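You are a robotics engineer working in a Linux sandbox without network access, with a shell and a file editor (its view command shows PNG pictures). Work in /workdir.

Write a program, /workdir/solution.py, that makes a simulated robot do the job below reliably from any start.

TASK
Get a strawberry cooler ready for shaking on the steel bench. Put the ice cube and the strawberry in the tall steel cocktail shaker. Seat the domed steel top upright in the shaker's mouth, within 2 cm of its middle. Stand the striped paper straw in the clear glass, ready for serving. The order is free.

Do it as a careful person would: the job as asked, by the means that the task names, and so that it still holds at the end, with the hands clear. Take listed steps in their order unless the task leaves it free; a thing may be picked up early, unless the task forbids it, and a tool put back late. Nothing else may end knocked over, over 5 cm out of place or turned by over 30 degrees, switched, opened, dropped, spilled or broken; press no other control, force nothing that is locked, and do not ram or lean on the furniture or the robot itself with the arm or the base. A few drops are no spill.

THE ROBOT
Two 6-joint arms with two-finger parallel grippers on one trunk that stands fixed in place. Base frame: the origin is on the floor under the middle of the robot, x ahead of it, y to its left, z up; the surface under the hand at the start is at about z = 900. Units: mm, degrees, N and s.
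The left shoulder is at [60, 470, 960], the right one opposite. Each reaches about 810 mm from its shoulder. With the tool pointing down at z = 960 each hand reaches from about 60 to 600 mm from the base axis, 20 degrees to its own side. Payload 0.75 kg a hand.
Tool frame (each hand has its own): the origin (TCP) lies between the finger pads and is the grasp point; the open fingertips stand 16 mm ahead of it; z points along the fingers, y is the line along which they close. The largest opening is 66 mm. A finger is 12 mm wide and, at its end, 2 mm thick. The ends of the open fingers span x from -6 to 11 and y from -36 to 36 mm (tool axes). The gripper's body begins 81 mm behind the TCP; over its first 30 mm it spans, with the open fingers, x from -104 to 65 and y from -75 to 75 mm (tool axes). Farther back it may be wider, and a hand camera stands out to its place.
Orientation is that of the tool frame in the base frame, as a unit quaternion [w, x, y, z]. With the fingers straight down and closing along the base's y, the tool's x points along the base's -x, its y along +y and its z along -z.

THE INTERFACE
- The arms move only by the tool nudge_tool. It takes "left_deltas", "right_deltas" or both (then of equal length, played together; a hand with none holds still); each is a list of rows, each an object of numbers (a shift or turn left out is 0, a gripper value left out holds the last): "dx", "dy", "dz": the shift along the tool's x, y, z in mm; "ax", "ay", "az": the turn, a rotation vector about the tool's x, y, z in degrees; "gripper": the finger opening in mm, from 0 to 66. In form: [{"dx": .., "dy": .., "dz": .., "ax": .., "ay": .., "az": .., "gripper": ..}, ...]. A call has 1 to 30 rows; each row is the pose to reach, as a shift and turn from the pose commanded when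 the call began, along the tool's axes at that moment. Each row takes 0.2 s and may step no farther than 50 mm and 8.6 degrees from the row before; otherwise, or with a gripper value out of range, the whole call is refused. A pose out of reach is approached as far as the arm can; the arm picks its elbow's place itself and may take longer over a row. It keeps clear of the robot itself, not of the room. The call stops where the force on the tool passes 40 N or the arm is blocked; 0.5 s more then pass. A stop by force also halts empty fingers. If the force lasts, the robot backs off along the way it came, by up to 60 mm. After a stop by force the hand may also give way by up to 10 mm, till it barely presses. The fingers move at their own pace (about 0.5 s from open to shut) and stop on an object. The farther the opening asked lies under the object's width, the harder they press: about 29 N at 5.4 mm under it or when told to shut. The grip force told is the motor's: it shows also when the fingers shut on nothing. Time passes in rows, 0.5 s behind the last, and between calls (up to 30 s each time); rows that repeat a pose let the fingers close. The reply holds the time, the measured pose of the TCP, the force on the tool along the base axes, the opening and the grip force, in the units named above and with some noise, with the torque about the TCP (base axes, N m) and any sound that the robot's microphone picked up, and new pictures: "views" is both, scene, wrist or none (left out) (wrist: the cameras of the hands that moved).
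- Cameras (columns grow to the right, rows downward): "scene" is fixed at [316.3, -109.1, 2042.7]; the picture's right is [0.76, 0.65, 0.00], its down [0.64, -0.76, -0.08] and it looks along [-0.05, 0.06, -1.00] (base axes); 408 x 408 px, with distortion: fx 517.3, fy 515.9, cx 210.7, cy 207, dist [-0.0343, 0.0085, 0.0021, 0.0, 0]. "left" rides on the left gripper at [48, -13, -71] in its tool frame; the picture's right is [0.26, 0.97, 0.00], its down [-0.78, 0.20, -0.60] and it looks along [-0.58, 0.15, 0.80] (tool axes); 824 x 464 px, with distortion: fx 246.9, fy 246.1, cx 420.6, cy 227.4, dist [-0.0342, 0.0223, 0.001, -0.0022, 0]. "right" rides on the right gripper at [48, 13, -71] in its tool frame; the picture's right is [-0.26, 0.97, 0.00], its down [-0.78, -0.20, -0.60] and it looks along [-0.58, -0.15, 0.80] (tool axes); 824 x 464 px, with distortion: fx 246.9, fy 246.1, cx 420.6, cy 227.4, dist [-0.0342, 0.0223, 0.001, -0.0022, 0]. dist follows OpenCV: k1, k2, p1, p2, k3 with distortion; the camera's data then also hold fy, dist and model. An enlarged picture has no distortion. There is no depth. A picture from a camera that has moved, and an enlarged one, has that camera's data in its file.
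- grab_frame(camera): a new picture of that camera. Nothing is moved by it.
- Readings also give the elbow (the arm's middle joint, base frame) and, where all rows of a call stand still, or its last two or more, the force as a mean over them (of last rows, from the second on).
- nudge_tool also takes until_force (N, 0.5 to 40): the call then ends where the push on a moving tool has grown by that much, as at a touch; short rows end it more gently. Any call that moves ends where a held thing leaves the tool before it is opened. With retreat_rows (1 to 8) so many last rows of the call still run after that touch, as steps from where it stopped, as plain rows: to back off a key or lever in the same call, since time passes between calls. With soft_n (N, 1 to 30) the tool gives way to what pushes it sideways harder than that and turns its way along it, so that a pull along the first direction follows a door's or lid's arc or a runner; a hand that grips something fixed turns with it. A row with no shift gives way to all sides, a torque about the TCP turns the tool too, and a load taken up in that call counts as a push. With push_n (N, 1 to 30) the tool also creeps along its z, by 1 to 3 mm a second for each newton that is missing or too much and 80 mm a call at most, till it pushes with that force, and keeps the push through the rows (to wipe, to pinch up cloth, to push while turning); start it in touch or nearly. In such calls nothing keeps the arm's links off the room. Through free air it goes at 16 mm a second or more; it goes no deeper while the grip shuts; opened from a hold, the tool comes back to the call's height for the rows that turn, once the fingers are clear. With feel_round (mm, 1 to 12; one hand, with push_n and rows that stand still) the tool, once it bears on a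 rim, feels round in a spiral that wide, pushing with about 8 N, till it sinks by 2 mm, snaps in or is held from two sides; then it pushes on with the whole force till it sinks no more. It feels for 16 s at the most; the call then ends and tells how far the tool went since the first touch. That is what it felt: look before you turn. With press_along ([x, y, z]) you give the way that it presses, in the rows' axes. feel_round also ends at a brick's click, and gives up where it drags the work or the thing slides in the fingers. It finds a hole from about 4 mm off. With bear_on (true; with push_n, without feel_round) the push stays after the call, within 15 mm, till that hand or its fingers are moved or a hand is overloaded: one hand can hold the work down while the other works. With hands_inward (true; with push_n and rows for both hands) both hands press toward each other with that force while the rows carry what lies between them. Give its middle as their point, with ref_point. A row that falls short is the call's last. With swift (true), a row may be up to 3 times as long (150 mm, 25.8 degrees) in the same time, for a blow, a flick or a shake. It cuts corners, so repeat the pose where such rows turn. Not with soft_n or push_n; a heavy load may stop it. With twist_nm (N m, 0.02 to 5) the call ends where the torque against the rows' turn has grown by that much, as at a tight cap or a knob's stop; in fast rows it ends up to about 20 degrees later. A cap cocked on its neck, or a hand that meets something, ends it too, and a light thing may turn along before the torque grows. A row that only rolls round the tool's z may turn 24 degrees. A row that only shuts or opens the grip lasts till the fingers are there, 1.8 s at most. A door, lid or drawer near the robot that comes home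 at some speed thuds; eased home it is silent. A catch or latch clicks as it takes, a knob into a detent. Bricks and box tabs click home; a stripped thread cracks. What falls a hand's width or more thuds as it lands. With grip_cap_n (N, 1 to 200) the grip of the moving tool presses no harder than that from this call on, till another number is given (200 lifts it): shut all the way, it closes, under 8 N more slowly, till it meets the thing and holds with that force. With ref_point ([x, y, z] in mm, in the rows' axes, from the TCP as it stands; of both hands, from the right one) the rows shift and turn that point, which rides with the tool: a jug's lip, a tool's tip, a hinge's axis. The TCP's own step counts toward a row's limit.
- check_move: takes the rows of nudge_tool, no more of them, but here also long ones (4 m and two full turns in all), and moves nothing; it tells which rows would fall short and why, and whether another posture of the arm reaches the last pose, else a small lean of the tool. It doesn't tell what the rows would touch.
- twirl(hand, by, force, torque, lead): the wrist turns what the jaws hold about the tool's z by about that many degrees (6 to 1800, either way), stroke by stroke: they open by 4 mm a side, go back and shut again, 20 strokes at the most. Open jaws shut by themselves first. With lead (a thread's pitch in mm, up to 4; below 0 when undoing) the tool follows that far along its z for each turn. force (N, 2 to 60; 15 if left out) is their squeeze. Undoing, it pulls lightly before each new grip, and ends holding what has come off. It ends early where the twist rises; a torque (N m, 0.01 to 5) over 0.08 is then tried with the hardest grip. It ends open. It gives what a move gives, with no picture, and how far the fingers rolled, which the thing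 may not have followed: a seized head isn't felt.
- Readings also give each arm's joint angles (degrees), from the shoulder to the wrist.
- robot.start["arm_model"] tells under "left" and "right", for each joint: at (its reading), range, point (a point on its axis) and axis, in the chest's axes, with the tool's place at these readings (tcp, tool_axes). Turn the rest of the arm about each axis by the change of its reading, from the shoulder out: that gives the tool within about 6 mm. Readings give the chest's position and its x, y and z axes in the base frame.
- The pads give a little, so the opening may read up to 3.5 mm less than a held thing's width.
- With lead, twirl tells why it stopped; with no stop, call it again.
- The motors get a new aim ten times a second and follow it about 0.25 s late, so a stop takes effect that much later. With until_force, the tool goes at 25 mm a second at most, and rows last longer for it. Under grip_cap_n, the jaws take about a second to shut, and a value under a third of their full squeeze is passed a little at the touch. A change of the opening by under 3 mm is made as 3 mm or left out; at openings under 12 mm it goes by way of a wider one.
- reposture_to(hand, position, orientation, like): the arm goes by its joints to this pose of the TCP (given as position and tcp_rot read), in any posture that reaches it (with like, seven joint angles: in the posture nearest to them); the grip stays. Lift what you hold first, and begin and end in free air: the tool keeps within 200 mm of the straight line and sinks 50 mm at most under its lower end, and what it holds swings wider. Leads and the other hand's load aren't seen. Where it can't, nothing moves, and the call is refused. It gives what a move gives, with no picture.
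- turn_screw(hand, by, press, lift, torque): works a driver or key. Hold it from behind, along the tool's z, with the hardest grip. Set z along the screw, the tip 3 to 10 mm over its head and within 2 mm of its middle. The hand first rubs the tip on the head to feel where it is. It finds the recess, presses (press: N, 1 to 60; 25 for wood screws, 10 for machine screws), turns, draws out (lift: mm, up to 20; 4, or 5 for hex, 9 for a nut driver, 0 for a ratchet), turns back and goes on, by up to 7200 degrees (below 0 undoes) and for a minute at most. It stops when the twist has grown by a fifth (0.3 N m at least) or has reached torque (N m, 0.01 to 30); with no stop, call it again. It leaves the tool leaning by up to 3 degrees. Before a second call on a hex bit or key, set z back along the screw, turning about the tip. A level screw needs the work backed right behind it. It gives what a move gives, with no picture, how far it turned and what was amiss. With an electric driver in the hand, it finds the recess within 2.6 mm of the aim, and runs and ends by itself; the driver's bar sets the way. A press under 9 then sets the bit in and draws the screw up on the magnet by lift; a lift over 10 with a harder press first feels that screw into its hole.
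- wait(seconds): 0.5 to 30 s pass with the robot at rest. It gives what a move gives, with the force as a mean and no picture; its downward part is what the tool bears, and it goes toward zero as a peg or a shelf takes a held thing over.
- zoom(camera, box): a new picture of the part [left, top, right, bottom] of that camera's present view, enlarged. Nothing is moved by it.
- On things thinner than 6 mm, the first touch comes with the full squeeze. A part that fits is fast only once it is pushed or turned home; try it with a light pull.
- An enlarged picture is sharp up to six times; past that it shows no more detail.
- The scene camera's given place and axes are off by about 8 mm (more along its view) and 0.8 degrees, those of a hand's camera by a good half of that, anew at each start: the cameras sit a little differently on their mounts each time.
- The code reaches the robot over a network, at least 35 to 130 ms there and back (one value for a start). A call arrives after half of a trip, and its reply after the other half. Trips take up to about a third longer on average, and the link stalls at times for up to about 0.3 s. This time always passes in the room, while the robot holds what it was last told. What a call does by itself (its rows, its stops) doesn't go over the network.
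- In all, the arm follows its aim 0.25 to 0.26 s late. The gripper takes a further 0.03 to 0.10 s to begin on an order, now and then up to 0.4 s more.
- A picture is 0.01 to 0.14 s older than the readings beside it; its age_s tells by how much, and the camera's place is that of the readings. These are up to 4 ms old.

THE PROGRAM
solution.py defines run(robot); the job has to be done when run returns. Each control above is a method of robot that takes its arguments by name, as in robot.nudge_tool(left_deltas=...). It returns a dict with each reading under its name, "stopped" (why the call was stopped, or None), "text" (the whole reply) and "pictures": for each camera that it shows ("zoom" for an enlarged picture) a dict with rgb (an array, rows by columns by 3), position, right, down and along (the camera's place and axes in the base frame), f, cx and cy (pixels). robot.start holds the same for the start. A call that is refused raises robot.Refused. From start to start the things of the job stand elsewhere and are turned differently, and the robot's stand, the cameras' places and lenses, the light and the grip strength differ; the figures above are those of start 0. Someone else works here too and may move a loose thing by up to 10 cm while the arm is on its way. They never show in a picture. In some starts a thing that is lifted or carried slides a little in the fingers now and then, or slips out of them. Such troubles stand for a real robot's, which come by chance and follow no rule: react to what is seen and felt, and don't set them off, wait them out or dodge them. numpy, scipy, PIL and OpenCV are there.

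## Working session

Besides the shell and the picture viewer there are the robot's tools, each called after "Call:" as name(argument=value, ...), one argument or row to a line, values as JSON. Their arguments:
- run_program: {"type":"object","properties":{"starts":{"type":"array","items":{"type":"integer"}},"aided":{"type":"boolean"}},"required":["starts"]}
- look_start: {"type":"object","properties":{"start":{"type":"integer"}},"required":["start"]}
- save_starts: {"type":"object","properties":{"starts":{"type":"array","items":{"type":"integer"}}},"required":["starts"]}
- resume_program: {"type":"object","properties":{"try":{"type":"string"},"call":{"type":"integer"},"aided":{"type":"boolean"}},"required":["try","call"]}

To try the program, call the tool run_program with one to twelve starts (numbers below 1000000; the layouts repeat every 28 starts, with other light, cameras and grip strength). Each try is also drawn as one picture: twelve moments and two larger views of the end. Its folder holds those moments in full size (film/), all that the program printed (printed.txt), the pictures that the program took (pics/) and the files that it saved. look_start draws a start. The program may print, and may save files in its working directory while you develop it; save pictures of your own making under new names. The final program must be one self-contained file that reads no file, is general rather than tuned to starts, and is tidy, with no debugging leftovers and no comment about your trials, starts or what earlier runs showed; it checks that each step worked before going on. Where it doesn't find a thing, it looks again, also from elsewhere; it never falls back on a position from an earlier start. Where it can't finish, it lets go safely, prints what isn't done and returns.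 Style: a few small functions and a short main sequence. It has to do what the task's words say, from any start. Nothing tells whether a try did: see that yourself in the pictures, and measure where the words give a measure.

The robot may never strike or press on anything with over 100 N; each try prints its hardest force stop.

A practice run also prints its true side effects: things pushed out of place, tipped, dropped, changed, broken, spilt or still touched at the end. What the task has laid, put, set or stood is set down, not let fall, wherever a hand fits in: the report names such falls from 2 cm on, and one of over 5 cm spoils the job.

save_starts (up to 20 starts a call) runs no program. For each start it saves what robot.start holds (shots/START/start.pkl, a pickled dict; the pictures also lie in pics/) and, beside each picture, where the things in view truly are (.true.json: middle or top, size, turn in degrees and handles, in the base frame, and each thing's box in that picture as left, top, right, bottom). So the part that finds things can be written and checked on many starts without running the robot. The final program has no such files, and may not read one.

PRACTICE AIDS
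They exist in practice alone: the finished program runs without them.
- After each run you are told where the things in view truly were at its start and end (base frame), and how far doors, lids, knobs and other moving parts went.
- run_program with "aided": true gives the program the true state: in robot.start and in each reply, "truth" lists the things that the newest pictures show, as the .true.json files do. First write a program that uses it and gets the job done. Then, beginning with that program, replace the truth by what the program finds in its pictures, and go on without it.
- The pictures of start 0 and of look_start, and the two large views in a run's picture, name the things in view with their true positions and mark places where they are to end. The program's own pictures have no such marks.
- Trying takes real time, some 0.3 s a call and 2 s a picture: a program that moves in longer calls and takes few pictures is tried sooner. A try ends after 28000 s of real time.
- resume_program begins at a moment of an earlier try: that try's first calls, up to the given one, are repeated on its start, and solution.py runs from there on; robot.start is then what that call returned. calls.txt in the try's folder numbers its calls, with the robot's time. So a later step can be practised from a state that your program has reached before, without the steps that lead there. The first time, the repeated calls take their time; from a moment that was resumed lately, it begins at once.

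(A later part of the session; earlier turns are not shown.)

```bash
cd /workdir && wc -l src/*.py && cat src/a_geometry.py src/d_arm.py
```

```text
  169 src/a_geometry.py
  228 src/b_vision.py
   43 src/c_calib.py
  181 src/d_arm.py
  254 src/e_bench.py
  353 src/f_steps.py
 1228 total
"""Gets a strawberry cooler ready for shaking.

Both hands first look over the bench. That finds the things and calibrates the arms and cameras.
Then the ice and the strawberry go into the shaker, its top is seated and the straw is stood in
the glass. Poses are 4 x 4 matrices in the base frame; units are mm, degrees and N.
"""
from functools import partial
from itertools import chain, product

import cv2
import numpy as np
from numpy.linalg import inv, norm
from scipy.optimize import least_squares
from scipy.spatial.distance import cdist
from scipy.spatial.transform import Rotation

BENCH = 900.0
WORK_AREA = (180, 420)
UP = np.array([0.0, 0.0, 1.0])
SIDES = {'left': 1, 'right': -1}

# Round things as (height, radius) along their axis, and the sharp circles that show on them.
PROFILES = {
    'straw': [(-100, 0), (-100, 4), (100, 4), (100, 0)],
    'strawberry': [(0, 0), (0, 9), (3, 13), (8, 15.1), (13, 14), (20, 11.4), (27, 7.4), (32, 2.5), (32, 0)],
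    'shaker': [(0, 0), (0, 30), (142, 42), (142, 0)],
    'top': [(0, 0), (0, 39), (10, 40), (10, 42.5), (15, 42.5), (26, 39), (38, 33), (53, 21),
            (60, 21), (60, 23), (88, 22), (93, 18), (93, 0)],
    'glass': [(0, 0), (0, 29), (98, 37.5), (98, 0)],
}
HEIGHTS = {'straw': 0, 'strawberry': 32, 'ice': 24, 'shaker': 142, 'top': 93, 'glass': 98}
RADII = {'straw': 4, 'strawberry': 16, 'ice': 16, 'shaker': 42, 'top': 43, 'glass': 38}
# The things as obstacles: the radius at the upper end, and how much it grows for each millimetre down.
CONES = {'straw': (4, 0), 'strawberry': (7, 0.4), 'ice': (16, 0), 'shaker': (42, -0.085), 'top': (23, 0.27), 'glass': (38, -0.085)}
WIDTHS = {'straw': (4, 10), 'strawberry': (20, 35), 'ice': (19, 35), 'top': (38, 50)}
CIRCLES = {
    'straw': [(band + edge, 4) for band in range(-84, 85, 24) for edge in (-4.8, 4.8)],
    'strawberry': [],
    'shaker': [(142, 41.5)],
    'top': [(10, 42.5), (15, 42.5), (60, 23)],
    'glass': [(98, 36.7)],
}
# How far the top sinks into the mouth, how far over its foot it is held, and the straw how far from its middle.
PLUG, CAP, STRAW_GRIP = 10, 76, 86
ICE_HALF, ICE_ROUNDING = 11.8, 4.5
SURE = {'straw': 0.55, 'strawberry': 0.6, 'ice': 0.62, 'shaker': 0.45, 'top': 0.38, 'glass': 0.42}
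# How things rest on the bench, as a rule and after a fall: the height of their origin, their tilt and headings to try.
RESTING = {'ice': (0, 0, range(0, 90, 15)), 'straw': (4, 90, range(-90, 90, 2))}
FALLEN = {'strawberry': (17.6, 110, range(0, 360, 30)), 'top': (45, 106, range(0, 360, 8))}
# How far a pose may differ from its guess: shifts along and turns about the base axes.
ON_BENCH = (20, 20, 0.5, 0.3, 0.3, 20)
IN_PLACE = (3, 3, 0.5, 0.3, 0.3, 10)
ANYHOW = (20, 20, 20, 5, 5, 20)
# How far the six joint readings, and the place and axes of a hand's camera, may be off.
ARM_SPREAD = (1, 1, 1, 2.5, 2.5, 2.5, 6, 6, 8, 0.45, 0.45, 0.45)
# Corners of one finger in the tool frame, with the jaws shut.
FINGER_HULL = np.array([(-1, 0, 16), (11, 0, 16), (-24, 24, -37), (18, 21, -25), (18, 45, -50),
                        (-28, 6, -53), (26, 6, -53), (-28, 6, -100), (-28, 45, -100), (26, 6, -75)])
# Points on one half of the hand, for keeping it clear of things.
FINGER = np.linspace([(-1, 2, 16), (11, 2, 16)], [(-27, 31, -53), (25, 31, -53)], 13).reshape(-1, 3)
BODY = np.array([*product((-22, 22), (38, 76), (-76, -101)), *product((-118, -75), (0, 27), (-97, -138)),
                 *product((65,), (0, 30), (-74, -96)), *product((-35, 35), (0, 35), (-150, -200, -235))])
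# Places in the tool frame: between the fingertips, between the pads, and the camera.
TIPS, PADS, CAMERA = np.array([(4.5, 0, 8), (3, 0, 3), (48, 0, -71)])
JOINT_RANGE = np.array([(-170, -100, 42, -170, 10, -172), (170, 68, 175, 170, 125, 172)])
JOINT_PLAY = np.array([0.35, 0, 0.85, 0.3, 0.45, 0.4])
# How far the edge of the bench lies before the straw's first place.
EDGE = 68
# The microwave, its controls, the oven and its handle as opposite corners, seen from the straw's first place.
APPLIANCES = np.array([[(205, 10, 0), (600, 540, 310)], [(165, 50, 30), (220, 180, 275)],
                       [(250, -610, 0), (600, -110, 300)], [(222, -510, 215), (280, -140, 265)]])
# Where the left hand looks from: place as seen from the straw, heading, lean and roll. The right mirrors it.
LOOKOUTS = ((0, 140, 70, 10, 0, 0), (-140, 120, 0, -60, 55, -40), (30, 290, 0, -100, 55, -40),
            (-110, 40, 0, 15, 35, 30), (-60, 180, 10, -40, 15, 0), (-30, 100, 0, -40, 55, 90),
            (40, 170, 10, 30, 45, 150), (20, 40, 10, -90, 45, -150))


class Trouble(Exception):
    """A step did not go as planned."""


# ---------------------------------------------------------------- geometry

def shift(offset):
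    pose = np.tile(np.eye(4), np.shape(offset)[:-1] + (1, 1))
    pose[..., :3, 3] = offset
    return pose


def turn(vector):
    pose = np.tile(np.eye(4), np.shape(vector)[:-1] + (1, 1))
    pose[..., :3, :3] = Rotation.from_rotvec(vector, degrees=True).as_matrix()
    return pose


def step_to_pose(step):
    return shift(step[:3]) @ turn(step[3:])


def pose_to_step(pose):
    return np.r_[pose[:3, 3], Rotation.from_matrix(pose[:3, :3]).as_rotvec(degrees=True)]


def place(pose):
    return pose[:3, 3]


def nudged(pose, step):
    """A pose shifted along the base axes and turned about them on the spot."""
    return shift(place(pose)) @ step_to_pose(step) @ shift(-place(pose)) @ pose


def apply(pose, points):
    return np.asarray(points) @ pose[:3, :3].T + place(pose)


def middle(name, pose):
    return apply(pose, UP * HEIGHTS[name] / 2)


def unit(vectors):
    return vectors / (norm(vectors, axis=-1, keepdims=True) + 1e-9)


def heading(vector):
    return np.degrees(np.arctan2(vector[1], vector[0]))


def angle_between(first, second):
    return np.degrees(np.arctan2(norm(np.cross(first, second)), first @ second))


def grid(*spans):
    """All combinations of the values from -half to half, for each (half, step)."""
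    axes = [np.arange(-half, half + step / 2, step) for half, step in spans]
    return np.stack(np.meshgrid(*axes, indexing='ij'), -1).reshape(-1, len(spans))


def tool_at(point, towards, lean, roll=0.0):
    """The tool at a point, its fingers leaning from straight down towards a heading."""
    return shift(point) @ turn(UP * towards) @ turn([0, 180 - lean, 0]) @ turn(UP * roll)


def shoulder(side):
    return np.array([60.0, 470.0 * SIDES[side], 960.0])


def links(side, joints):
    """Poses of the elbow and the tool at these six joint angles."""
    spin = -SIDES[side] * UP
    base, upper, fore, roll, pitch, twist = turn(np.array([spin, (0, 1, 0), (0, 1, 0), spin, (0, 1, 0), spin])
                                                 * np.asarray(joints)[:, None])
    elbow = shift(shoulder(side)) @ base @ upper @ shift([60, 0, 300]) @ fore
    return elbow, elbow @ shift(UP * 300) @ roll @ pitch @ twist @ shift(UP * 199.8)


def joints_for(side, tool):
    """The joint angles that give a tool pose, or None where it is out of reach."""
    wrist = apply(tool, UP * -199.8) - shoulder(side)
    out, span, upper = norm(wrist[:2]), norm(wrist), np.hypot(60, 300)
    if not 50 < span < upper + 300:
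        return None
    rise = np.arctan2(out, wrist[2]) - np.arccos((upper ** 2 + span ** 2 - 300 ** 2) / (2 * upper * span))
    fore = np.degrees(np.arctan2(out - upper * np.sin(rise), wrist[2] - upper * np.cos(rise)))
    rise = np.degrees(rise - np.arctan2(60, 300))
    hand = (turn(UP * heading(wrist)) @ turn([0, fore, 0])).T @ tool
    spin = -SIDES[side]
    return np.array([spin * heading(wrist), rise, fore - rise, spin * heading(hand[:, 2]),
                     np.degrees(np.arccos(np.clip(hand[2, 2], -1, 1))), spin * heading(hand[2] * [-1, 1, 0, 0])])


# ---------------------------------------------------------------- arms

def mirrored(points):
    return np.r_[points, points * [1, -1, 1]]


def hand_points(opening):
    return mirrored(np.r_[FINGER + [0, opening / 2, 0], BODY])


def surface(name):
    """Points round a thing, in its own frame."""
    heights = range(-100, 101, 25) if name == 'straw' else (0, HEIGHTS[name])
    return np.array([(RADII[name] * np.cos(angle), RADII[name] * np.sin(angle), height)
                     for angle in np.arange(8) * np.pi / 4 for height in heights])


def lifted(pose, rise):
    return shift(UP * rise) @ pose


def backed(tool, distance):
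    return tool @ shift(UP * -distance)


def drawn_in(side, tool, fits=lambda tool: True):
    """The tool drawn towards its shoulder till the arm reaches it with a bent elbow, and it fits."""
    for _ in range(40):
        if norm(apply(tool, UP * -199.8) - shoulder(side)) < 578 and fits(tool):
            break
        tool = shift(10 * unit((shoulder(side) - place(tool)) * [1, 1, 0])) @ tool
    return tool


def strides(start, end, length, angle):
    step = pose_to_step(inv(start) @ end)
    return max(norm(step[:3]) / length, norm(step[3:]) / angle)


def line(side, start, end, spacing=20):
    """Joint angles along a straight move of the tool; None stands for a pose out of reach."""
    steps = np.linspace(0, pose_to_step(inv(start) @ end), int(strides(start, end, spacing, spacing / 4)) + 2)
    return [joints_for(side, start @ step_to_pose(step)) for step in steps[1:]]


def paced(side, path):
    """A joint path cut into runs of rows that the tool may follow; each run starts and ends gently."""
    tools = [links(side, joints)[1] for joints in path]
    progress = np.cumsum([0] + [strides(*pair, 46, 8) for pair in zip(tools, tools[1:])])
    cuts = np.linspace(0, progress[-1], int(progress[-1] / 16) + 2)
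    for begin, end in zip(cuts, cuts[1:]):
        marks = begin + (end - begin) * np.sin(np.linspace(0, np.pi / 2, int(1.6 * (end - begin)) + 5)[1:]) ** 2
        yield np.transpose([np.interp(marks, progress, angles) for angles in np.transpose(path)])


def route(side, start, end, height):
    """Joint angles that take the tool up to a height, swing it across and bring it down."""
    first, second = (drawn_in(side, lifted(tool, height - tool[2, 3])) if height > tool[2, 3] else tool
                     for tool in (start, end))
    up, across = line(side, start, first), joints_for(side, second)
    if up[-1] is None or across is None:
        return [None]
    return up + list(np.linspace(up[-1], across, int(norm(across - up[-1]) / 3) + 2)) + line(side, second, end)


class Arm:
    """One arm, driven by its true pose: it makes up for joint offsets and for joints that trail."""

    def __init__(self, robot, side):
        self.robot, self.side, self.errors = robot, side, np.zeros(12)
        self.rest = tool_at([250, 400 * SIDES[side], 1170], -15 * SIDES[side], 10)
        self.load, self.held, self.taken_at = None, None, None
        self.note(robot.start)
        self.goal, self.aim, self.lag = self.tool, self.joints, np.zeros((2, 6))

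    @property
    def tool(self):
        return links(self.side, self.joints + self.errors[:6])[1]

    def note(self, reply):
        read = shift(reply[self.side + '_position'])
        read[:3, :3] = Rotation.from_quat(np.roll(reply[self.side + '_tcp_rot'], -1)).as_matrix()
        self.joints = joints_for(self.side, read)
        self.opening, self.squeeze = reply[self.side + '_grip_width'], reply[self.side + '_finger_force']
        self.force = norm(reply[self.side + '_ft_force'])

    def nudge(self, rows, **options):
        """Plays rows; False if a force cut them short."""
        reply = self.robot.nudge_tool(**{self.side + '_deltas': rows}, **options)
        self.note(reply)
        if reply['stopped']:
            self.aim = self.joints
            if 'force' not in reply['stopped']:
                raise Trouble(f'the {self.side} arm {reply["stopped"]}')
        return not reply['stopped']

    def trail(self, joints):
        """How far each joint's aim has to lead while its angle falls (first row) or grows (second row)."""
        wrist = apply(links(self.side, joints)[0], UP * 300) - shoulder(self.side)
        lead = self.lag + [-JOINT_PLAY / 2, JOINT_PLAY / 2]
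        lead[0, 1] -= max(0.6, norm(wrist[:2]) / 140 - 0.9)
        return lead

    def send(self, aims):
        for rows in paced(self.side, [self.aim, *aims]):
            frame, self.aim = inv(links(self.side, self.aim)[1]), rows[-1]
            steps = [pose_to_step(frame @ links(self.side, aim)[1]).tolist() for aim in rows]
            if not self.nudge([dict(zip(('dx', 'dy', 'dz', 'ax', 'ay', 'az'), step)) for step in steps]):
                return False
        return True

    def drive(self, path, learning):
        """Drives through true joint angles and learns from where the joints come to rest; False if stopped."""
        if any(joints is None for joints in path):
            raise Trouble('a pose is out of reach')
        start = goal = turned = self.joints
        aims, growing = [self.aim], np.zeros(6, int)
        for joints in path - self.errors[:6]:
            moving = abs(joints - goal) > 0.04
            turned = np.where(moving & (growing != (joints > goal)), goal, turned)
            growing, goal = np.where(moving, joints > goal, growing), np.where(moving, joints, goal)
            aims.append(np.where(moving, goal + np.choose(growing, self.trail(goal)), aims[-1]))
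        arrived = self.send(aims)
        telling = np.array([1 - growing, growing]) * (goal != start) * (turned == start) | (abs(goal - turned) > 4)
        self.lag = self.lag + arrived * telling * np.clip(learning * (goal - self.joints), -0.4, 0.4)
        return arrived

    def follow(self, path):
        """Drives along a path. The joints' friction alone can stop it, so it goes on while that gains ground."""
        remaining = np.inf
        while not self.drive(path, 0.7):
            gaps = norm(path - self.errors[:6] - self.joints, axis=1)
            if gaps[-1] > remaining - 1:
                raise Trouble(f'the {self.side} arm is blocked')
            path, remaining = path[gaps.argmin():], gaps[-1]

    def move(self, tool, within=np.inf):
        """Moves the tool in a straight line."""
        self.goal = tool
        self.follow(line(self.side, self.tool, tool, 60))
        self.settle(within)

    def settle(self, within):
        """Corrects till the tool is within some millimetres of its last goal."""
        for attempt in range(7):
            if norm((place(self.tool) - place(self.goal)) * [1, 1, 0.6]) < within + attempt ** 2 / 40:
                return
            self.follow(line(self.side, self.tool, self.goal, 60))

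    def press(self, tool):
        """Moves towards a pose that may be blocked; gives the height by which the tool stays over it."""
        self.drive(line(self.side, self.tool, tool, 60), 0)
        return self.tool[2, 3] - tool[2, 3]

    def ease_off(self):
        self.send([self.joints + self.trail(self.joints).mean(0)])

    def grip(self, opening, cap=200):
        self.nudge([{'gripper': float(opening)}] * 3, grip_cap_n=cap)

    def holds(self, squeeze=0.35):
        """Whether the fingers, given a moment to settle, are on their load."""
        self.note(self.robot.wait(seconds=1))
        least, most = WIDTHS[self.load]
        return least < self.opening < most and self.squeeze > squeeze

    def look(self, point=None, radius=None):
        """A picture from this hand's camera, enlarged to a radius round a point if these are given."""
        picture = self.robot.grab_frame(camera=self.side)['pictures'][self.side]
        shot = Shot(picture, self.side, self.joints, self.opening).correct(self.errors)
        if self.load:
            shot.hide(shot.view @ self.tool @ self.held, surface(self.load))
        if point is None:
            return shot
        size = np.array(shot.light.shape[::-1])
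        half = size * min(radius * picture['f'] / apply(shot.view, point)[2] / size[1], 0.5)
        centre = shot.project(shot.view, [point])[0].clip(half, size - half)
        reply = self.robot.zoom(camera=self.side, box=np.r_[centre - half, centre + half].astype(int).tolist())
        return Shot(reply['pictures']['zoom'], self.side, self.joints, self.opening).correct(self.errors)
```

```bash
cd /workdir && cat src/e_bench.py
```

```text
# ---------------------------------------------------------------- the bench

def dislike(gaps):
    """A cost that grows steeply as gaps close."""
    return 100 * np.exp(-np.maximum(gaps, -30) / 6).sum()


def clearances(points, posts):
    """How near some points come to each post."""
    over = points[:, 2:] - posts[:, 2]
    beside = cdist(points[:, :2], posts[:, :2]) - posts[:, 3] + posts[:, 4] * over.clip(-95, 0)
    return np.maximum(beside, over).min(0)


def cheapest(options, what):
    cost, choice = min(options, key=lambda option: option[0], default=(np.inf, None))
    if cost > 600:
        raise Trouble(f'there is no clear way {what}')
    return choice


def frame_under(straw):
    return shift([*place(straw)[:2], BENCH]) @ turn(UP * heading(straw[:, 2]))


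class Bench:
    """Where the things are, and the moves and looks that depend on it."""

    def __init__(self, robot):
        self.robot, self.arms = robot, [Arm(robot, 'right'), Arm(robot, 'left')]
        self.things, self.lost, self.dropped, self.closed = {}, set(HEIGHTS), set(), False
        self.frame = shift([300, 0, BENCH])

    @property
    def centre(self):
        return apply(self.frame, [85, -120, 0])

    @property
    def mouth(self):
        return np.r_[apply(self.things['shaker'], UP * HEIGHTS['shaker'])[:2], BENCH + HEIGHTS['shaker']]

    @property
    def standing(self):
        """The things on the bench, and the top on the shaker once that is closed."""
        if self.closed and 'shaker' in self.things:
            return {**self.things, 'top': shift(self.mouth - UP * PLUG)}
        return self.things

    @property
    def ceiling(self):
        """The height at which the tool passes over everything on the bench."""
        return BENCH + (290 if self.closed else 220)

    def other(self, arm):
        return self.arms[1 - self.arms.index(arm)]

    def overhang(self, point):
        """How far a point lies beyond the edge of the bench."""
        return -EDGE - apply(inv(self.frame), point)[0]

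    def posts(self, skip):
        """The things as upright cones: the middle of the upper end, the radius there and its growth."""
        return np.array([(*middle(name, pose @ shift(UP * along)) + UP * HEIGHTS[name] / 2, *CONES[name])
                         for name, pose in self.standing.items() if name != skip
                         for along in (range(-100, 101, 20) if name == 'straw' else [0])]).reshape(-1, 5)

    def risk(self, arm, opening=None, skip=None):
        """A cost of joint angles that grows as the arm nears things, appliances, the other hand or its limits.

        With an opening it is for planning ahead: the hand is taken as empty and the other one as parked.
        """
        body = hand_points(opening or arm.opening)
        upper = body[:, 2] < -20
        if arm.load and not opening:
            body = np.r_[body, apply(arm.held, surface(arm.load))]
            upper = np.r_[upper, np.ones(len(body) - len(upper), bool)]
        posts, from_base = self.posts(skip), inv(self.frame)
        neighbour = apply(self.other(arm).rest if opening else self.other(arm).tool, hand_points(66))

        def cost(joints):
            if joints is None:
                return np.inf
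            points = apply(links(arm.side, joints)[1], body)
            room = ((APPLIANCES - apply(from_base, points)[:, None, None]) * [[1], [-1]]).max((2, 3))
            return dislike(np.r_[clearances(points, posts), room.min(0), points[upper, 2].min() - BENCH,
                                 cdist(points, neighbour).min() - 40,
                                 1.5 * (joints - JOINT_RANGE[0]), 1.5 * (JOINT_RANGE[1] - joints)])
        return cost

    def travel(self, arm, tool):
        """Moves by the lowest clear route, and over everything while a thing's place is unknown."""
        risk = self.risk(arm)
        paths = {height: route(arm.side, arm.tool, tool, height) for height in np.arange(self.ceiling if self.lost else 920, 1340, 40)}
        arm.follow(cheapest(((np.mean(sorted(map(risk, path))[-4:]) + sum(map(risk, path)) / 20 + height / 100, path)
                             for height, path in paths.items()), f'for the {arm.side} arm'))

    def park(self, arm):
        if not arm.load and norm(place(arm.tool) - place(arm.rest)) > 40:
            self.travel(arm, arm.rest)

    def look_round(self):
        """Pictures of the bench from well above it, by each free hand in turn and with the hand turned in many ways."""
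        for arm, (x, y, z, towards, lean, roll) in product([arm for arm in self.arms if not arm.load], LOOKOUTS):
            self.park(self.other(arm))
            sign = SIDES[arm.side]
            tool = drawn_in(arm.side, tool_at(apply(self.frame, [x, sign * y - 70, z + self.ceiling - BENCH]), sign * towards, lean, sign * roll),
                            lambda tool: apply(inv(self.frame) @ tool, hand_points(66))[:, 0].max() < 125)
            if self.risk(arm)(joints_for(arm.side, tool)) < 200:
                self.travel(arm, tool)
                yield arm.look()

    def find(self, name, shots):
        taken = [(place(pose), RADII[other]) for other, pose in self.things.items() if 'straw' != other != name]
        ways = (RESTING, FALLEN) if name in self.dropped & set(FALLEN) else (RESTING,)
        return max((find(name, shots, self.centre, WORK_AREA, taken=taken, rests=rests) for rests in ways),
                   key=lambda sighting: sighting.margin)

    def find_frame(self):
        """The straw lies across the edge of the bench, so it tells where the bench is."""
        for shot in chain([Shot(self.robot.start['pictures']['scene'])], self.look_round()):
            straw = find('straw', [shot], [400, 0], (210, 180), ANYHOW)
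            if straw.margin > 0:
                return frame_under(straw.pose)
        raise Trouble('the straw was not found')

    def survey(self):
        """Finds the things, and with them the errors of the arms and their cameras."""
        self.frame = self.find_frame()
        shots = list(self.look_round())
        errors = rough_errors(shots, self.centre)
        self.correct(shots, errors)
        for name in HEIGHTS:
            sighting = find(name, shots, place(self.frame), (60, 60)) if name == 'straw' else self.find(name, shots)
            self.record(name, sighting, -0.15)
        self.correct(shots, fine_errors(shots, self.things, errors))
        for name, pose in list(self.things.items()):
            self.record(name, Sighting(name, shots, pose, ON_BENCH), -0.05)
        if 'straw' in self.things and norm(place(self.things['straw']) - place(self.frame)) < 35:
            self.frame = frame_under(self.things['straw'])
        for shot in shots[-4:]:
            self.review(shot)

    def correct(self, shots, errors):
        for arm in self.arms:
            arm.errors = errors_by_side(errors)[arm.side]
        for shot in shots:
            shot.correct(errors_by_side(errors)[shot.side])

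    def record(self, name, sighting, margin=0.0):
        if sighting.margin > margin and sighting.visible > 1.6:
            self.things[name] = sighting.pose
            self.lost.discard(name)
        else:
            self.lose(name)

    def lose(self, name):
        self.things.pop(name, None)
        self.lost.add(name)

    def locate(self, *names):
        """Looks all over the bench for the things that are lost, and for the named ones if they are missing."""
        self.lost |= set(names) - set(self.things)
        shots = []
        for shot in self.look_round() if self.lost else ():
            shots = shots[-2:] + [shot]
            for name in sorted(self.lost) if len(shots) > 1 else ():
                self.record(name, self.find(name, shots))
            if not self.lost:
                break
        self.lost.clear()
        for name in set(names) - set(self.things):
            raise Trouble(f'the {name} was not found')

    def confirm(self, name, shots):
        """A sighting of a thing where it was; if the pictures show that it has gone, it is lost."""
        sighting = Sighting(name, shots, self.things[name], IN_PLACE, (2.5, 1.5, 1))
        if sighting.visible < 0.45 or sighting.score > 0.6 * SURE[name]:
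            return sighting
        return self.lose(name)

    def review(self, shot):
        """Checks all things against a picture, the nearest first, as they may hide each other."""
        for name, pose in sorted(self.standing.items(), key=lambda item: norm(place(shot.view @ item[1]))):
            if name in self.things:
                self.confirm(name, [shot])
            shot.hide(shot.view @ pose, surface(name))

    def close_in(self, arm, name, stops, wary):
        """Takes a hand from stop to stop towards a thing, as long as the pictures show it in its place."""
        planned = place(self.things[name])
        for number, stop in enumerate(stops):
            arm.move(shift(place(self.things[name]) - planned) @ stop, 1.3 + len(stops[number + 1:]) ** 2)
            shot = arm.look()
            sighting = self.confirm(name, [shot])
            if wary and number < 2:
                self.review(shot)
            if self.lost:
                return False
            if sighting.margin > 0:
                self.things[name] = shift((place(sighting.pose) - place(self.things[name])) / 2) @ self.things[name]
        return True

    def approach(self, name, plan, *needed):
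        """Brings a hand to a thing by a plan, anew if anything has been moved meanwhile; gives the arm."""
        for attempt in range(5):
            self.locate(name, *needed)
            arm, stops, opening = plan(self, name)
            self.park(self.other(arm))
            self.travel(arm, stops[0])
            if opening:
                arm.grip(opening)
            if self.close_in(arm, name, stops, attempt < 2):
                return arm
        raise Trouble(f'the {name} did not stay in sight')

    def viewpoints(self, arm, point, radius, aside):
        """The costs of tool poses from which the camera has a free view of a place, from about one side."""
        risk, posts = self.risk(arm), self.posts('straw')
        posts = posts[norm(posts[:, :2] - point[:2], axis=1) > 30]
        for more, lean, far in product(range(-40, 41, 5), (35, 45, 55, 65), radius * np.arange(2.8, 5, 0.3)):
            tool = tool_at(point, heading(point - shoulder(arm.side)) + aside + more, lean) @ shift([0.27 * far, 0, -far] - CAMERA)
            blocked = dislike(clearances(np.linspace(apply(tool, CAMERA), point, 20), posts) / 3) / 2
            yield 3 * risk(joints_for(arm.side, tool)) + blocked + (more / 5) ** 2 + (lean / 10 - 5.5) ** 2 + far / 50, tool

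    def observe(self, arm, point, radius, attempt):
        """Enlarged pictures of a place from three sides, which differ from one attempt to the next."""
        shots = []
        for aside in np.array([-30, 0, 30]) + (0, -12, 12)[attempt % 3]:
            self.travel(arm, cheapest(self.viewpoints(arm, point, radius, aside), 'to look'))
            shot = arm.look(point, radius)
            for name, pose in self.standing.items():
                if name != 'straw' and (place(pose) - point)[:2] @ unit((place(arm.tool) - point)[:2]) > 30:
                    shot.hide(shot.view @ pose, surface(name))
            shots.append(shot)
        return shots

    def look_inside(self, arm):
        """The brightness all over the floor of the shaker, seen from straight above and between the fingers."""
        risk, views = self.risk(arm), []
        outward = unit((self.mouth - shoulder(arm.side)) * [1, 1, 0])
        for aside, lean, roll in product(range(-30, 31, 10), range(-15, 70, 10), range(-180, 180, 20)):
            hand = tool_at(self.mouth, heading(outward) + aside, lean, roll) @ shift(-CAMERA)
            ahead, across = hand[2, :2] / -hand[2, 2]
            if hand[2, :3] @ [0.58, -0.15 * SIDES[arm.side], -0.8] > 0.82 and not 0.4 < ahead < 5 * abs(across):
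                for short, rise in product((10, 25, 40), (110, 140, 170)):
                    tool = shift(UP * rise - short * outward) @ hand
                    views.append((risk(joints_for(arm.side, tool)) + (abs(roll) + abs(aside) + 10 * short) / 50, tool))
        self.travel(arm, cheapest(views, 'to look into the shaker'))
        floor = self.mouth - UP * (HEIGHTS['shaker'] - 15)
        shot = arm.look(floor, 70)
        disc = grid((26, 1), (26, 1), (0, 1))
        return sample(shot.light, shot.project(shot.view, floor + disc[norm(disc, axis=1) < 26])[None])
```

```bash
cd /workdir && cat src/f_steps.py
```

```text
# ---------------------------------------------------------------- planning

def tilt_of(pose):
    return angle_between(pose[:3, 2], UP)


def pinches(point, in_tool, headings, leans):
    """Tool poses that have a place between the fingers at a point."""
    return [tool_at(point, towards, lean) @ shift(-in_tool) for towards, lean in product(headings, leans)]


def awkwardness(arm, risk, tools):
    """The worst risk of some tool poses, and a cost for fingers that point across the arm."""
    across = angle_between(tools[0][:3, 2] * [1, 1, 0], (place(tools[0]) - shoulder(arm.side)) * [1, 1, 0])
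    return (across / 25) ** 2 + max(risk(joints_for(arm.side, tool)) for tool in tools)


def grasps(bench, arm, name, tools, opening):
    """For each tool pose, the cost and the stops of getting there along the fingers."""
    risk = bench.risk(arm, opening, name)
    for tool in tools:
        stops = [backed(tool, distance) for distance in (130, 55, 15, 0)]
        yield awkwardness(arm, risk, stops + [backed(tool, 90), lifted(tool, 40)]), (arm, stops, opening)


def releases(bench, arm):
    """The costs and stops of bringing the fingertips down into the shaker's mouth; deeper is better."""
    risk = bench.risk(arm, 38, 'shaker')
    for depth, lean, towards in product((19, 12, 5, -2), range(10, 61, 5), -SIDES[arm.side] * np.arange(-10, 91, 10)):
        tool, = pinches(bench.mouth + apply(turn(UP * towards), [13, 0, -depth]), TIPS, [towards], [lean])
        points = apply(tool, FINGER + [0, 19, 0]) - bench.mouth
        gap = np.maximum(RADII['shaker'] - 1 - norm(points[:, :2], axis=1), points[:, 2]).min()
        stops = [backed(lifted(tool, depth + 40), 80), lifted(tool, depth + 40), tool]
        yield awkwardness(arm, risk, stops) + dislike(3 * gap) - depth + lean / 5, (arm, stops, None)


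def settings(bench, arm, held, poses, rise):
    """The costs of setting a load down from some way above, at one of some poses turned about the vertical."""
    risk = bench.risk(arm, 66, 'straw')
    for (spot, attitude), angle in product(poses, range(0, 360, 10)):
        pose = shift(spot) @ turn(UP * angle) @ attitude
        yield awkwardness(arm, risk, [lifted(pose, up) @ inv(held) for up in (0, rise)]), pose


def stands(bench, arm, held):
    """The costs of standing the straw in the middle of the glass, leaning a little towards the rim."""
    floor = place(bench.things['glass']) + UP * 14
    return settings(bench, arm, held, [(floor, turn([0, tilt, 0]) @ shift(UP * -100)) for tilt in (165, 195)], 115)


def plan_release(bench, _):
    return cheapest((option for arm in bench.arms if arm.load for option in releases(bench, arm)), 'into the shaker')


def plan_morsel(bench, name):
    pose, options = bench.things[name], []
    for arm in bench.arms:
        onward = min(cost for cost, _ in releases(bench, arm))
        for skew, lean in product(range(-40, 41, 10), range(10, 51, 5)):
            tools = pinches(apply(pose, UP * 12.5), TIPS, heading(pose[:, 0]) + skew + np.arange(0, 360, 90), [lean])
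            tools = [tool for tool in tools if abs(tool[:, 1] @ pose[:, 2]) < 0.2]
            extra = onward + (lean / 10 - 2) ** 2 + (name == 'ice') * (skew / 5) ** 4
            options += [(cost + extra, way) for cost, way in grasps(bench, arm, name, tools, 42 if name == 'ice' else 46)]
    return cheapest(options, f'to the {name}')


def plan_top(bench, name):
    options = []
    for arm, lean in product(bench.arms, range(25, 96, 5)):
        seats = pinches(bench.mouth + UP * CAP, PADS, range(-90, 91, 10), [lean])
        onward = min(cost for cost, _ in grasps(bench, arm, name, seats, 66)) + (lean / 10 - 3.5) ** 2
        tools = [tool for tool in bench.things[name] @ pinches(UP * CAP, PADS, range(0, 360, 10), [lean])
                 if apply(tool, hand_points(66))[:, 2].min() > BENCH + 3]
        options += [(cost + onward, way) for cost, way in grasps(bench, arm, name, tools, 66)]
    return cheapest(options, 'to the top')


def both_ways(straw):
    return straw, straw @ turn([180, 0, 0])


def plan_straw(bench, name):
    """The straw is taken by one end, best where it juts over the edge and the fingers can reach well round it."""
    options = []
    for arm, straw, (about, lean) in product(bench.arms, both_ways(bench.things[name]),
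                                             ((0, 45), (0, 33), (0, 15), (0, 0), (180, 0), (180, 15))):
        end = apply(straw, UP * -STRAW_GRIP)
        tool, = pinches(end, UP * 12, [heading(straw[:, 2]) + about], [lean])
        extra = 60 * (arm.side == 'right')
        if bench.overhang(end) < 10:
            tool, extra = lifted(tool, BENCH + 1.3 - apply(tool, FINGER)[:, 2].min()), extra + 100
        extra += min(cost for cost, _ in stands(bench, arm, inv(tool) @ straw))
        options += [(cost + extra, way) for cost, way in grasps(bench, arm, name, [tool], 30)]
    return cheapest(options, 'to the straw')


# ---------------------------------------------------------------- taking and letting go

def check_hold(arm, squeeze=0.35):
    if not arm.holds(squeeze):
        raise Trouble(f'the {arm.load} is not firmly in the fingers')


def take(bench, arm, name):
    """Notes that the shut fingers have a thing, lifts it a little and checks the hold."""
    arm.load, arm.held, arm.taken_at = name, inv(arm.tool) @ bench.things.pop(name), arm.tool
    for rise in (12, 40):
        check_hold(arm)
        arm.move(lifted(arm.taken_at, rise))
    check_hold(arm)


def let_go(bench, arm):
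    """Sets a load back where it was taken, unless it has slipped out, and opens the hand."""
    if arm.holds():
        bench.park(bench.other(arm))
        bench.travel(arm, lifted(arm.taken_at, 40))
        arm.press(arm.taken_at)
    arm.grip(min(arm.opening + 20, 66))
    bench.lose(arm.load)
    bench.dropped.add(arm.load)
    arm.load = None
    arm.move(backed(arm.tool, 60))
    arm.grip(66)


# ---------------------------------------------------------------- the ice and the strawberry

def shows(name, light):
    """Whether the shaker's floor has a bright patch for the ice, or a dark one for the strawberry."""
    dark, floor, bright = np.percentile(light, [15, 60, 90])
    return (bright - floor if name == 'ice' else floor - dark) > 0.22


def carry_to_shaker(bench, name):
    arm = bench.approach(name, plan_morsel, 'shaker')
    arm.grip(0, 10 if name == 'ice' else 3)
    take(bench, arm, name)
    bench.approach('shaker', plan_release)
    check_hold(arm)
    arm.grip(arm.opening + 8)
    arm.load = None
    arm.move(lifted(arm.tool, bench.mouth[2] + 45 - arm.tool[2, 3]))
    arm.grip(66)
    return arm


def put_in_shaker(name, bench):
    """A thing that slipped and is nowhere on the bench may have fallen in, so the look inside decides."""
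    bench.locate('shaker')
    arm = carry_to_shaker(bench, name) if name in bench.things else bench.arms[0]
    if not shows(name, bench.look_inside(arm)):
        bench.lose(name)
        bench.dropped.add(name)
        raise Trouble(f'the {name} was not seen in the shaker')


# ---------------------------------------------------------------- the top

def sight_mouth(bench, watcher, top, attempt):
    """The pose of the top, which is expected at a pose over the shaker; None unless both are seen.

    The shaker stands on the bench, or hangs from the top if that has stuck in its mouth.
    """
    shots = bench.observe(watcher, bench.mouth + UP * 18, 85, attempt)
    top = pinpoint('top', shots, top, 14, 10, 16)
    levels = [(BENCH, 0)] + [(top.pose[2, 3] - HEIGHTS['shaker'] + 4, 4)] * (not bench.closed)
    bench.things['shaker'] = max((pinpoint('shaker', shots, shift([*bench.mouth[:2], foot]), 16, play)
                                  for foot, play in levels), key=lambda sighting: sighting.score).pose
    return top.pose if bench.confirm('shaker', shots) and top.margin > 0.1 - attempt / 50 else None


def line_up(bench, arm, tried):
    """Holds the top upright just over the mouth, as the other hand sees it; gives its pose on the rim."""
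    for attempt in range(6):
        bench.locate('shaker')
        seat = cheapest(((cost + 40 * sum(angle_between(pose[:3, 0], old[:3, 0]) < 5 for old in tried), pose)
                         for cost, pose in settings(bench, arm, arm.held, [(bench.mouth, np.eye(4))], 30)), 'onto the shaker')
        bench.travel(arm, lifted(seat, 25) @ inv(arm.held))
        arm.move(lifted(seat, 16) @ inv(arm.held), 2)
        top = sight_mouth(bench, bench.other(arm), arm.tool @ arm.held, attempt)
        check_hold(arm)
        if top is not None:
            arm.held = inv(arm.tool) @ top
            if tilt_of(top) < 3 + attempt / 2:
                return shift(bench.mouth - place(seat)) @ seat
    raise Trouble('the top was not seen upright over the shaker')


def push_in(arm, tool, firmly):
    """Lowers the top from a tool pose with it on the rim, and presses it home; False if it catches on the rim."""
    arm.move(lifted(tool, 9), 1.5)
    arm.move(lifted(tool, 4), 0.9)
    for aim in range(0, 31, 3):
        depth = aim - arm.press(lifted(tool, -aim))
        if depth < min(3.3, aim - 7) and not firmly:
            arm.move(lifted(tool, 16))
            return False
        if arm.force > 33 and depth < aim - 12 or PLUG - 1.2 < depth < aim - 6:
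            break
    arm.ease_off()
    return True


def check_seated(bench, watcher):
    for attempt in range(6):
        bench.locate('shaker')
        top = sight_mouth(bench, watcher, bench.standing['top'], attempt)
        if top is None:
            continue
        if tilt_of(top) < 5 and norm(place(top) - place(bench.standing['top'])) < 7:
            return
        bench.things['top'], bench.closed = top, False
        raise Trouble('the top is not right down in the mouth')
    raise Trouble('the top was not seen on the shaker')


def seat_top(bench):
    """The fit is tight, so a top that catches is lined up anew and turned a little."""
    arm = bench.approach('top', plan_top, 'shaker')
    arm.grip(0)
    bench.closed = False
    take(bench, arm, 'top')
    seats = []
    for tries_left in reversed(range(7)):
        seats.append(line_up(bench, arm, seats))
        stuck = bench.things['shaker'][2, 3] > BENCH + 8
        if push_in(arm, seats[-1] @ inv(arm.held), stuck or not tries_left):
            break
    arm.grip(66)
    arm.load, bench.closed = None, True
    arm.move(backed(arm.tool, 70))
    check_seated(bench, bench.other(arm))


# ---------------------------------------------------------------- the straw

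def nip(arm):
    """Shuts the fingers just onto the straw, which a full squeeze would crush.

    Their least step is about 4 mm, so they are first set to the opening from which that step ends in a light grip.
    """
    wide, ready = 18.2, 11.15
    for attempt in range(30):
        arm.grip(wide, 3)
        arm.settle(1.3)
        arm.grip(np.clip(arm.opening - 7, 10.5, 12), 3)
        miss = arm.opening - ready
        wide = np.clip(wide - miss / 2, 16.5, 19.5)
        if abs(miss) < 0.3 + attempt / 50:
            arm.grip(arm.opening - 3.65, 3)
            if arm.squeeze > 1.7:
                return
    raise Trouble('the fingers found no hold on the straw')


def sight_straw(shots, poses):
    """The pose of the straw, which is expected near one of many poses; None unless it is seen."""
    nearby = shift(grid((10, 2), (10, 2), (0, 1)))[:, None] @ turn(grid((5, 1), (5, 1), (0, 1)))
    poses = likeliest('straw', shots, poses, 2.5)[1] @ nearby.reshape(-1, 4, 4)
    straw = Sighting('straw', shots, likeliest('straw', shots, poses, 2.5)[1], (5, 5, 5, 5, 5, 5))
    return straw.pose if straw.margin > -0.1 else None


def held_straws(arm):
    """The poses of a straw that may have swung and slid in the fingers."""
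    swings = turn(grid((24, 1.2), (24, 1.2), (0, 1)))[:, None] @ shift(np.outer(STRAW_GRIP + np.arange(-6, 13, 3), UP))
    return arm.tool @ arm.held @ shift(UP * -STRAW_GRIP) @ swings.reshape(-1, 4, 4)


def leaning_straws(glass):
    """The poses of a straw that stands on the floor of the glass and leans on its rim."""
    tips = grid((24, 3), (24, 3), (0, 1)) + UP * 14
    rims = turn(np.outer(range(0, 360, 5), UP))[:, :3, :3] @ [31, 0, HEIGHTS['glass']]
    halfway = unit(unit(rims[:, None] - tips) + UP).reshape(-1, 3)
    return glass @ shift(np.tile(tips, (len(rims), 1))) @ turn(180 * halfway) @ shift(UP * 100)


def hang_over_glass(bench, arm):
    """Holds the straw over the glass, as the other hand sees it; gives its pose on the glass's floor."""
    for attempt in range(4):
        bench.locate('glass')
        foot, stand = place(bench.things['glass']), cheapest(stands(bench, arm, arm.held), 'into the glass')
        bench.travel(arm, lifted(stand, 115) @ inv(arm.held))
        shots = bench.observe(bench.other(arm), foot + UP * 145, 140, attempt)
        check_hold(arm)
        straw, glass = sight_straw(shots, held_straws(arm)), bench.confirm('glass', shots)
        if glass and straw is not None:
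            arm.held = inv(arm.tool) @ straw
            return shift(place(glass.pose) - foot) @ stand
    raise Trouble('the straw was not seen over the glass')


def carry_to_glass(bench):
    arm = bench.approach('straw', plan_straw, 'glass')
    nip(arm)
    bench.things['straw'] = min(both_ways(bench.things['straw']), key=lambda straw: (inv(straw) @ arm.tool)[2, 3])
    take(bench, arm, 'straw')
    check_hold(arm, 1)
    stand = hang_over_glass(bench, arm)
    for rise in (105, 20, 0):
        arm.move(lifted(stand, rise) @ inv(arm.held), 2)
    arm.grip(24, 3)
    arm.load, bench.things['straw'] = None, stand
    arm.move(lifted(arm.tool, 60))
    arm.grip(66)
    return arm


def stand_straw(bench):
    bench.locate('glass')
    watcher = bench.other(carry_to_glass(bench)) if 'straw' in bench.things else bench.arms[0]
    glass = bench.things['glass']
    for attempt in range(3):
        if sight_straw(bench.observe(watcher, apply(glass, UP * 110), 110, attempt), leaning_straws(glass)) is not None:
            return
    bench.lose('straw')
    raise Trouble('the straw was not seen in the glass')


# ---------------------------------------------------------------- the job

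def succeeds(bench, step, tries):
    """Whether a step works within some tries; before each, the hands let go of what they hold."""
    for _ in range(tries):
        try:
            for arm in bench.arms:
                if arm.load:
                    let_go(bench, arm)
            step(bench)
            return True
        except (Trouble, bench.robot.Refused) as trouble:
            print(f'trouble: {trouble}')
    return False


def clear_hands(bench):
    for arm in bench.arms:
        bench.park(arm)


def run(robot):
    bench = Bench(robot)
    ready = succeeds(bench, Bench.survey, 2)
    for task, step in (('put the ice cube in the shaker', partial(put_in_shaker, 'ice')),
                       ('put the strawberry in the shaker', partial(put_in_shaker, 'strawberry')),
                       ('seat the top', seat_top), ('stand the straw in the glass', stand_straw)):
        if not (ready and succeeds(bench, step, 4)):
            print(f'not done: {task}')
    if not succeeds(bench, clear_hands, 2):
        print('not done: take the hands clear')
```

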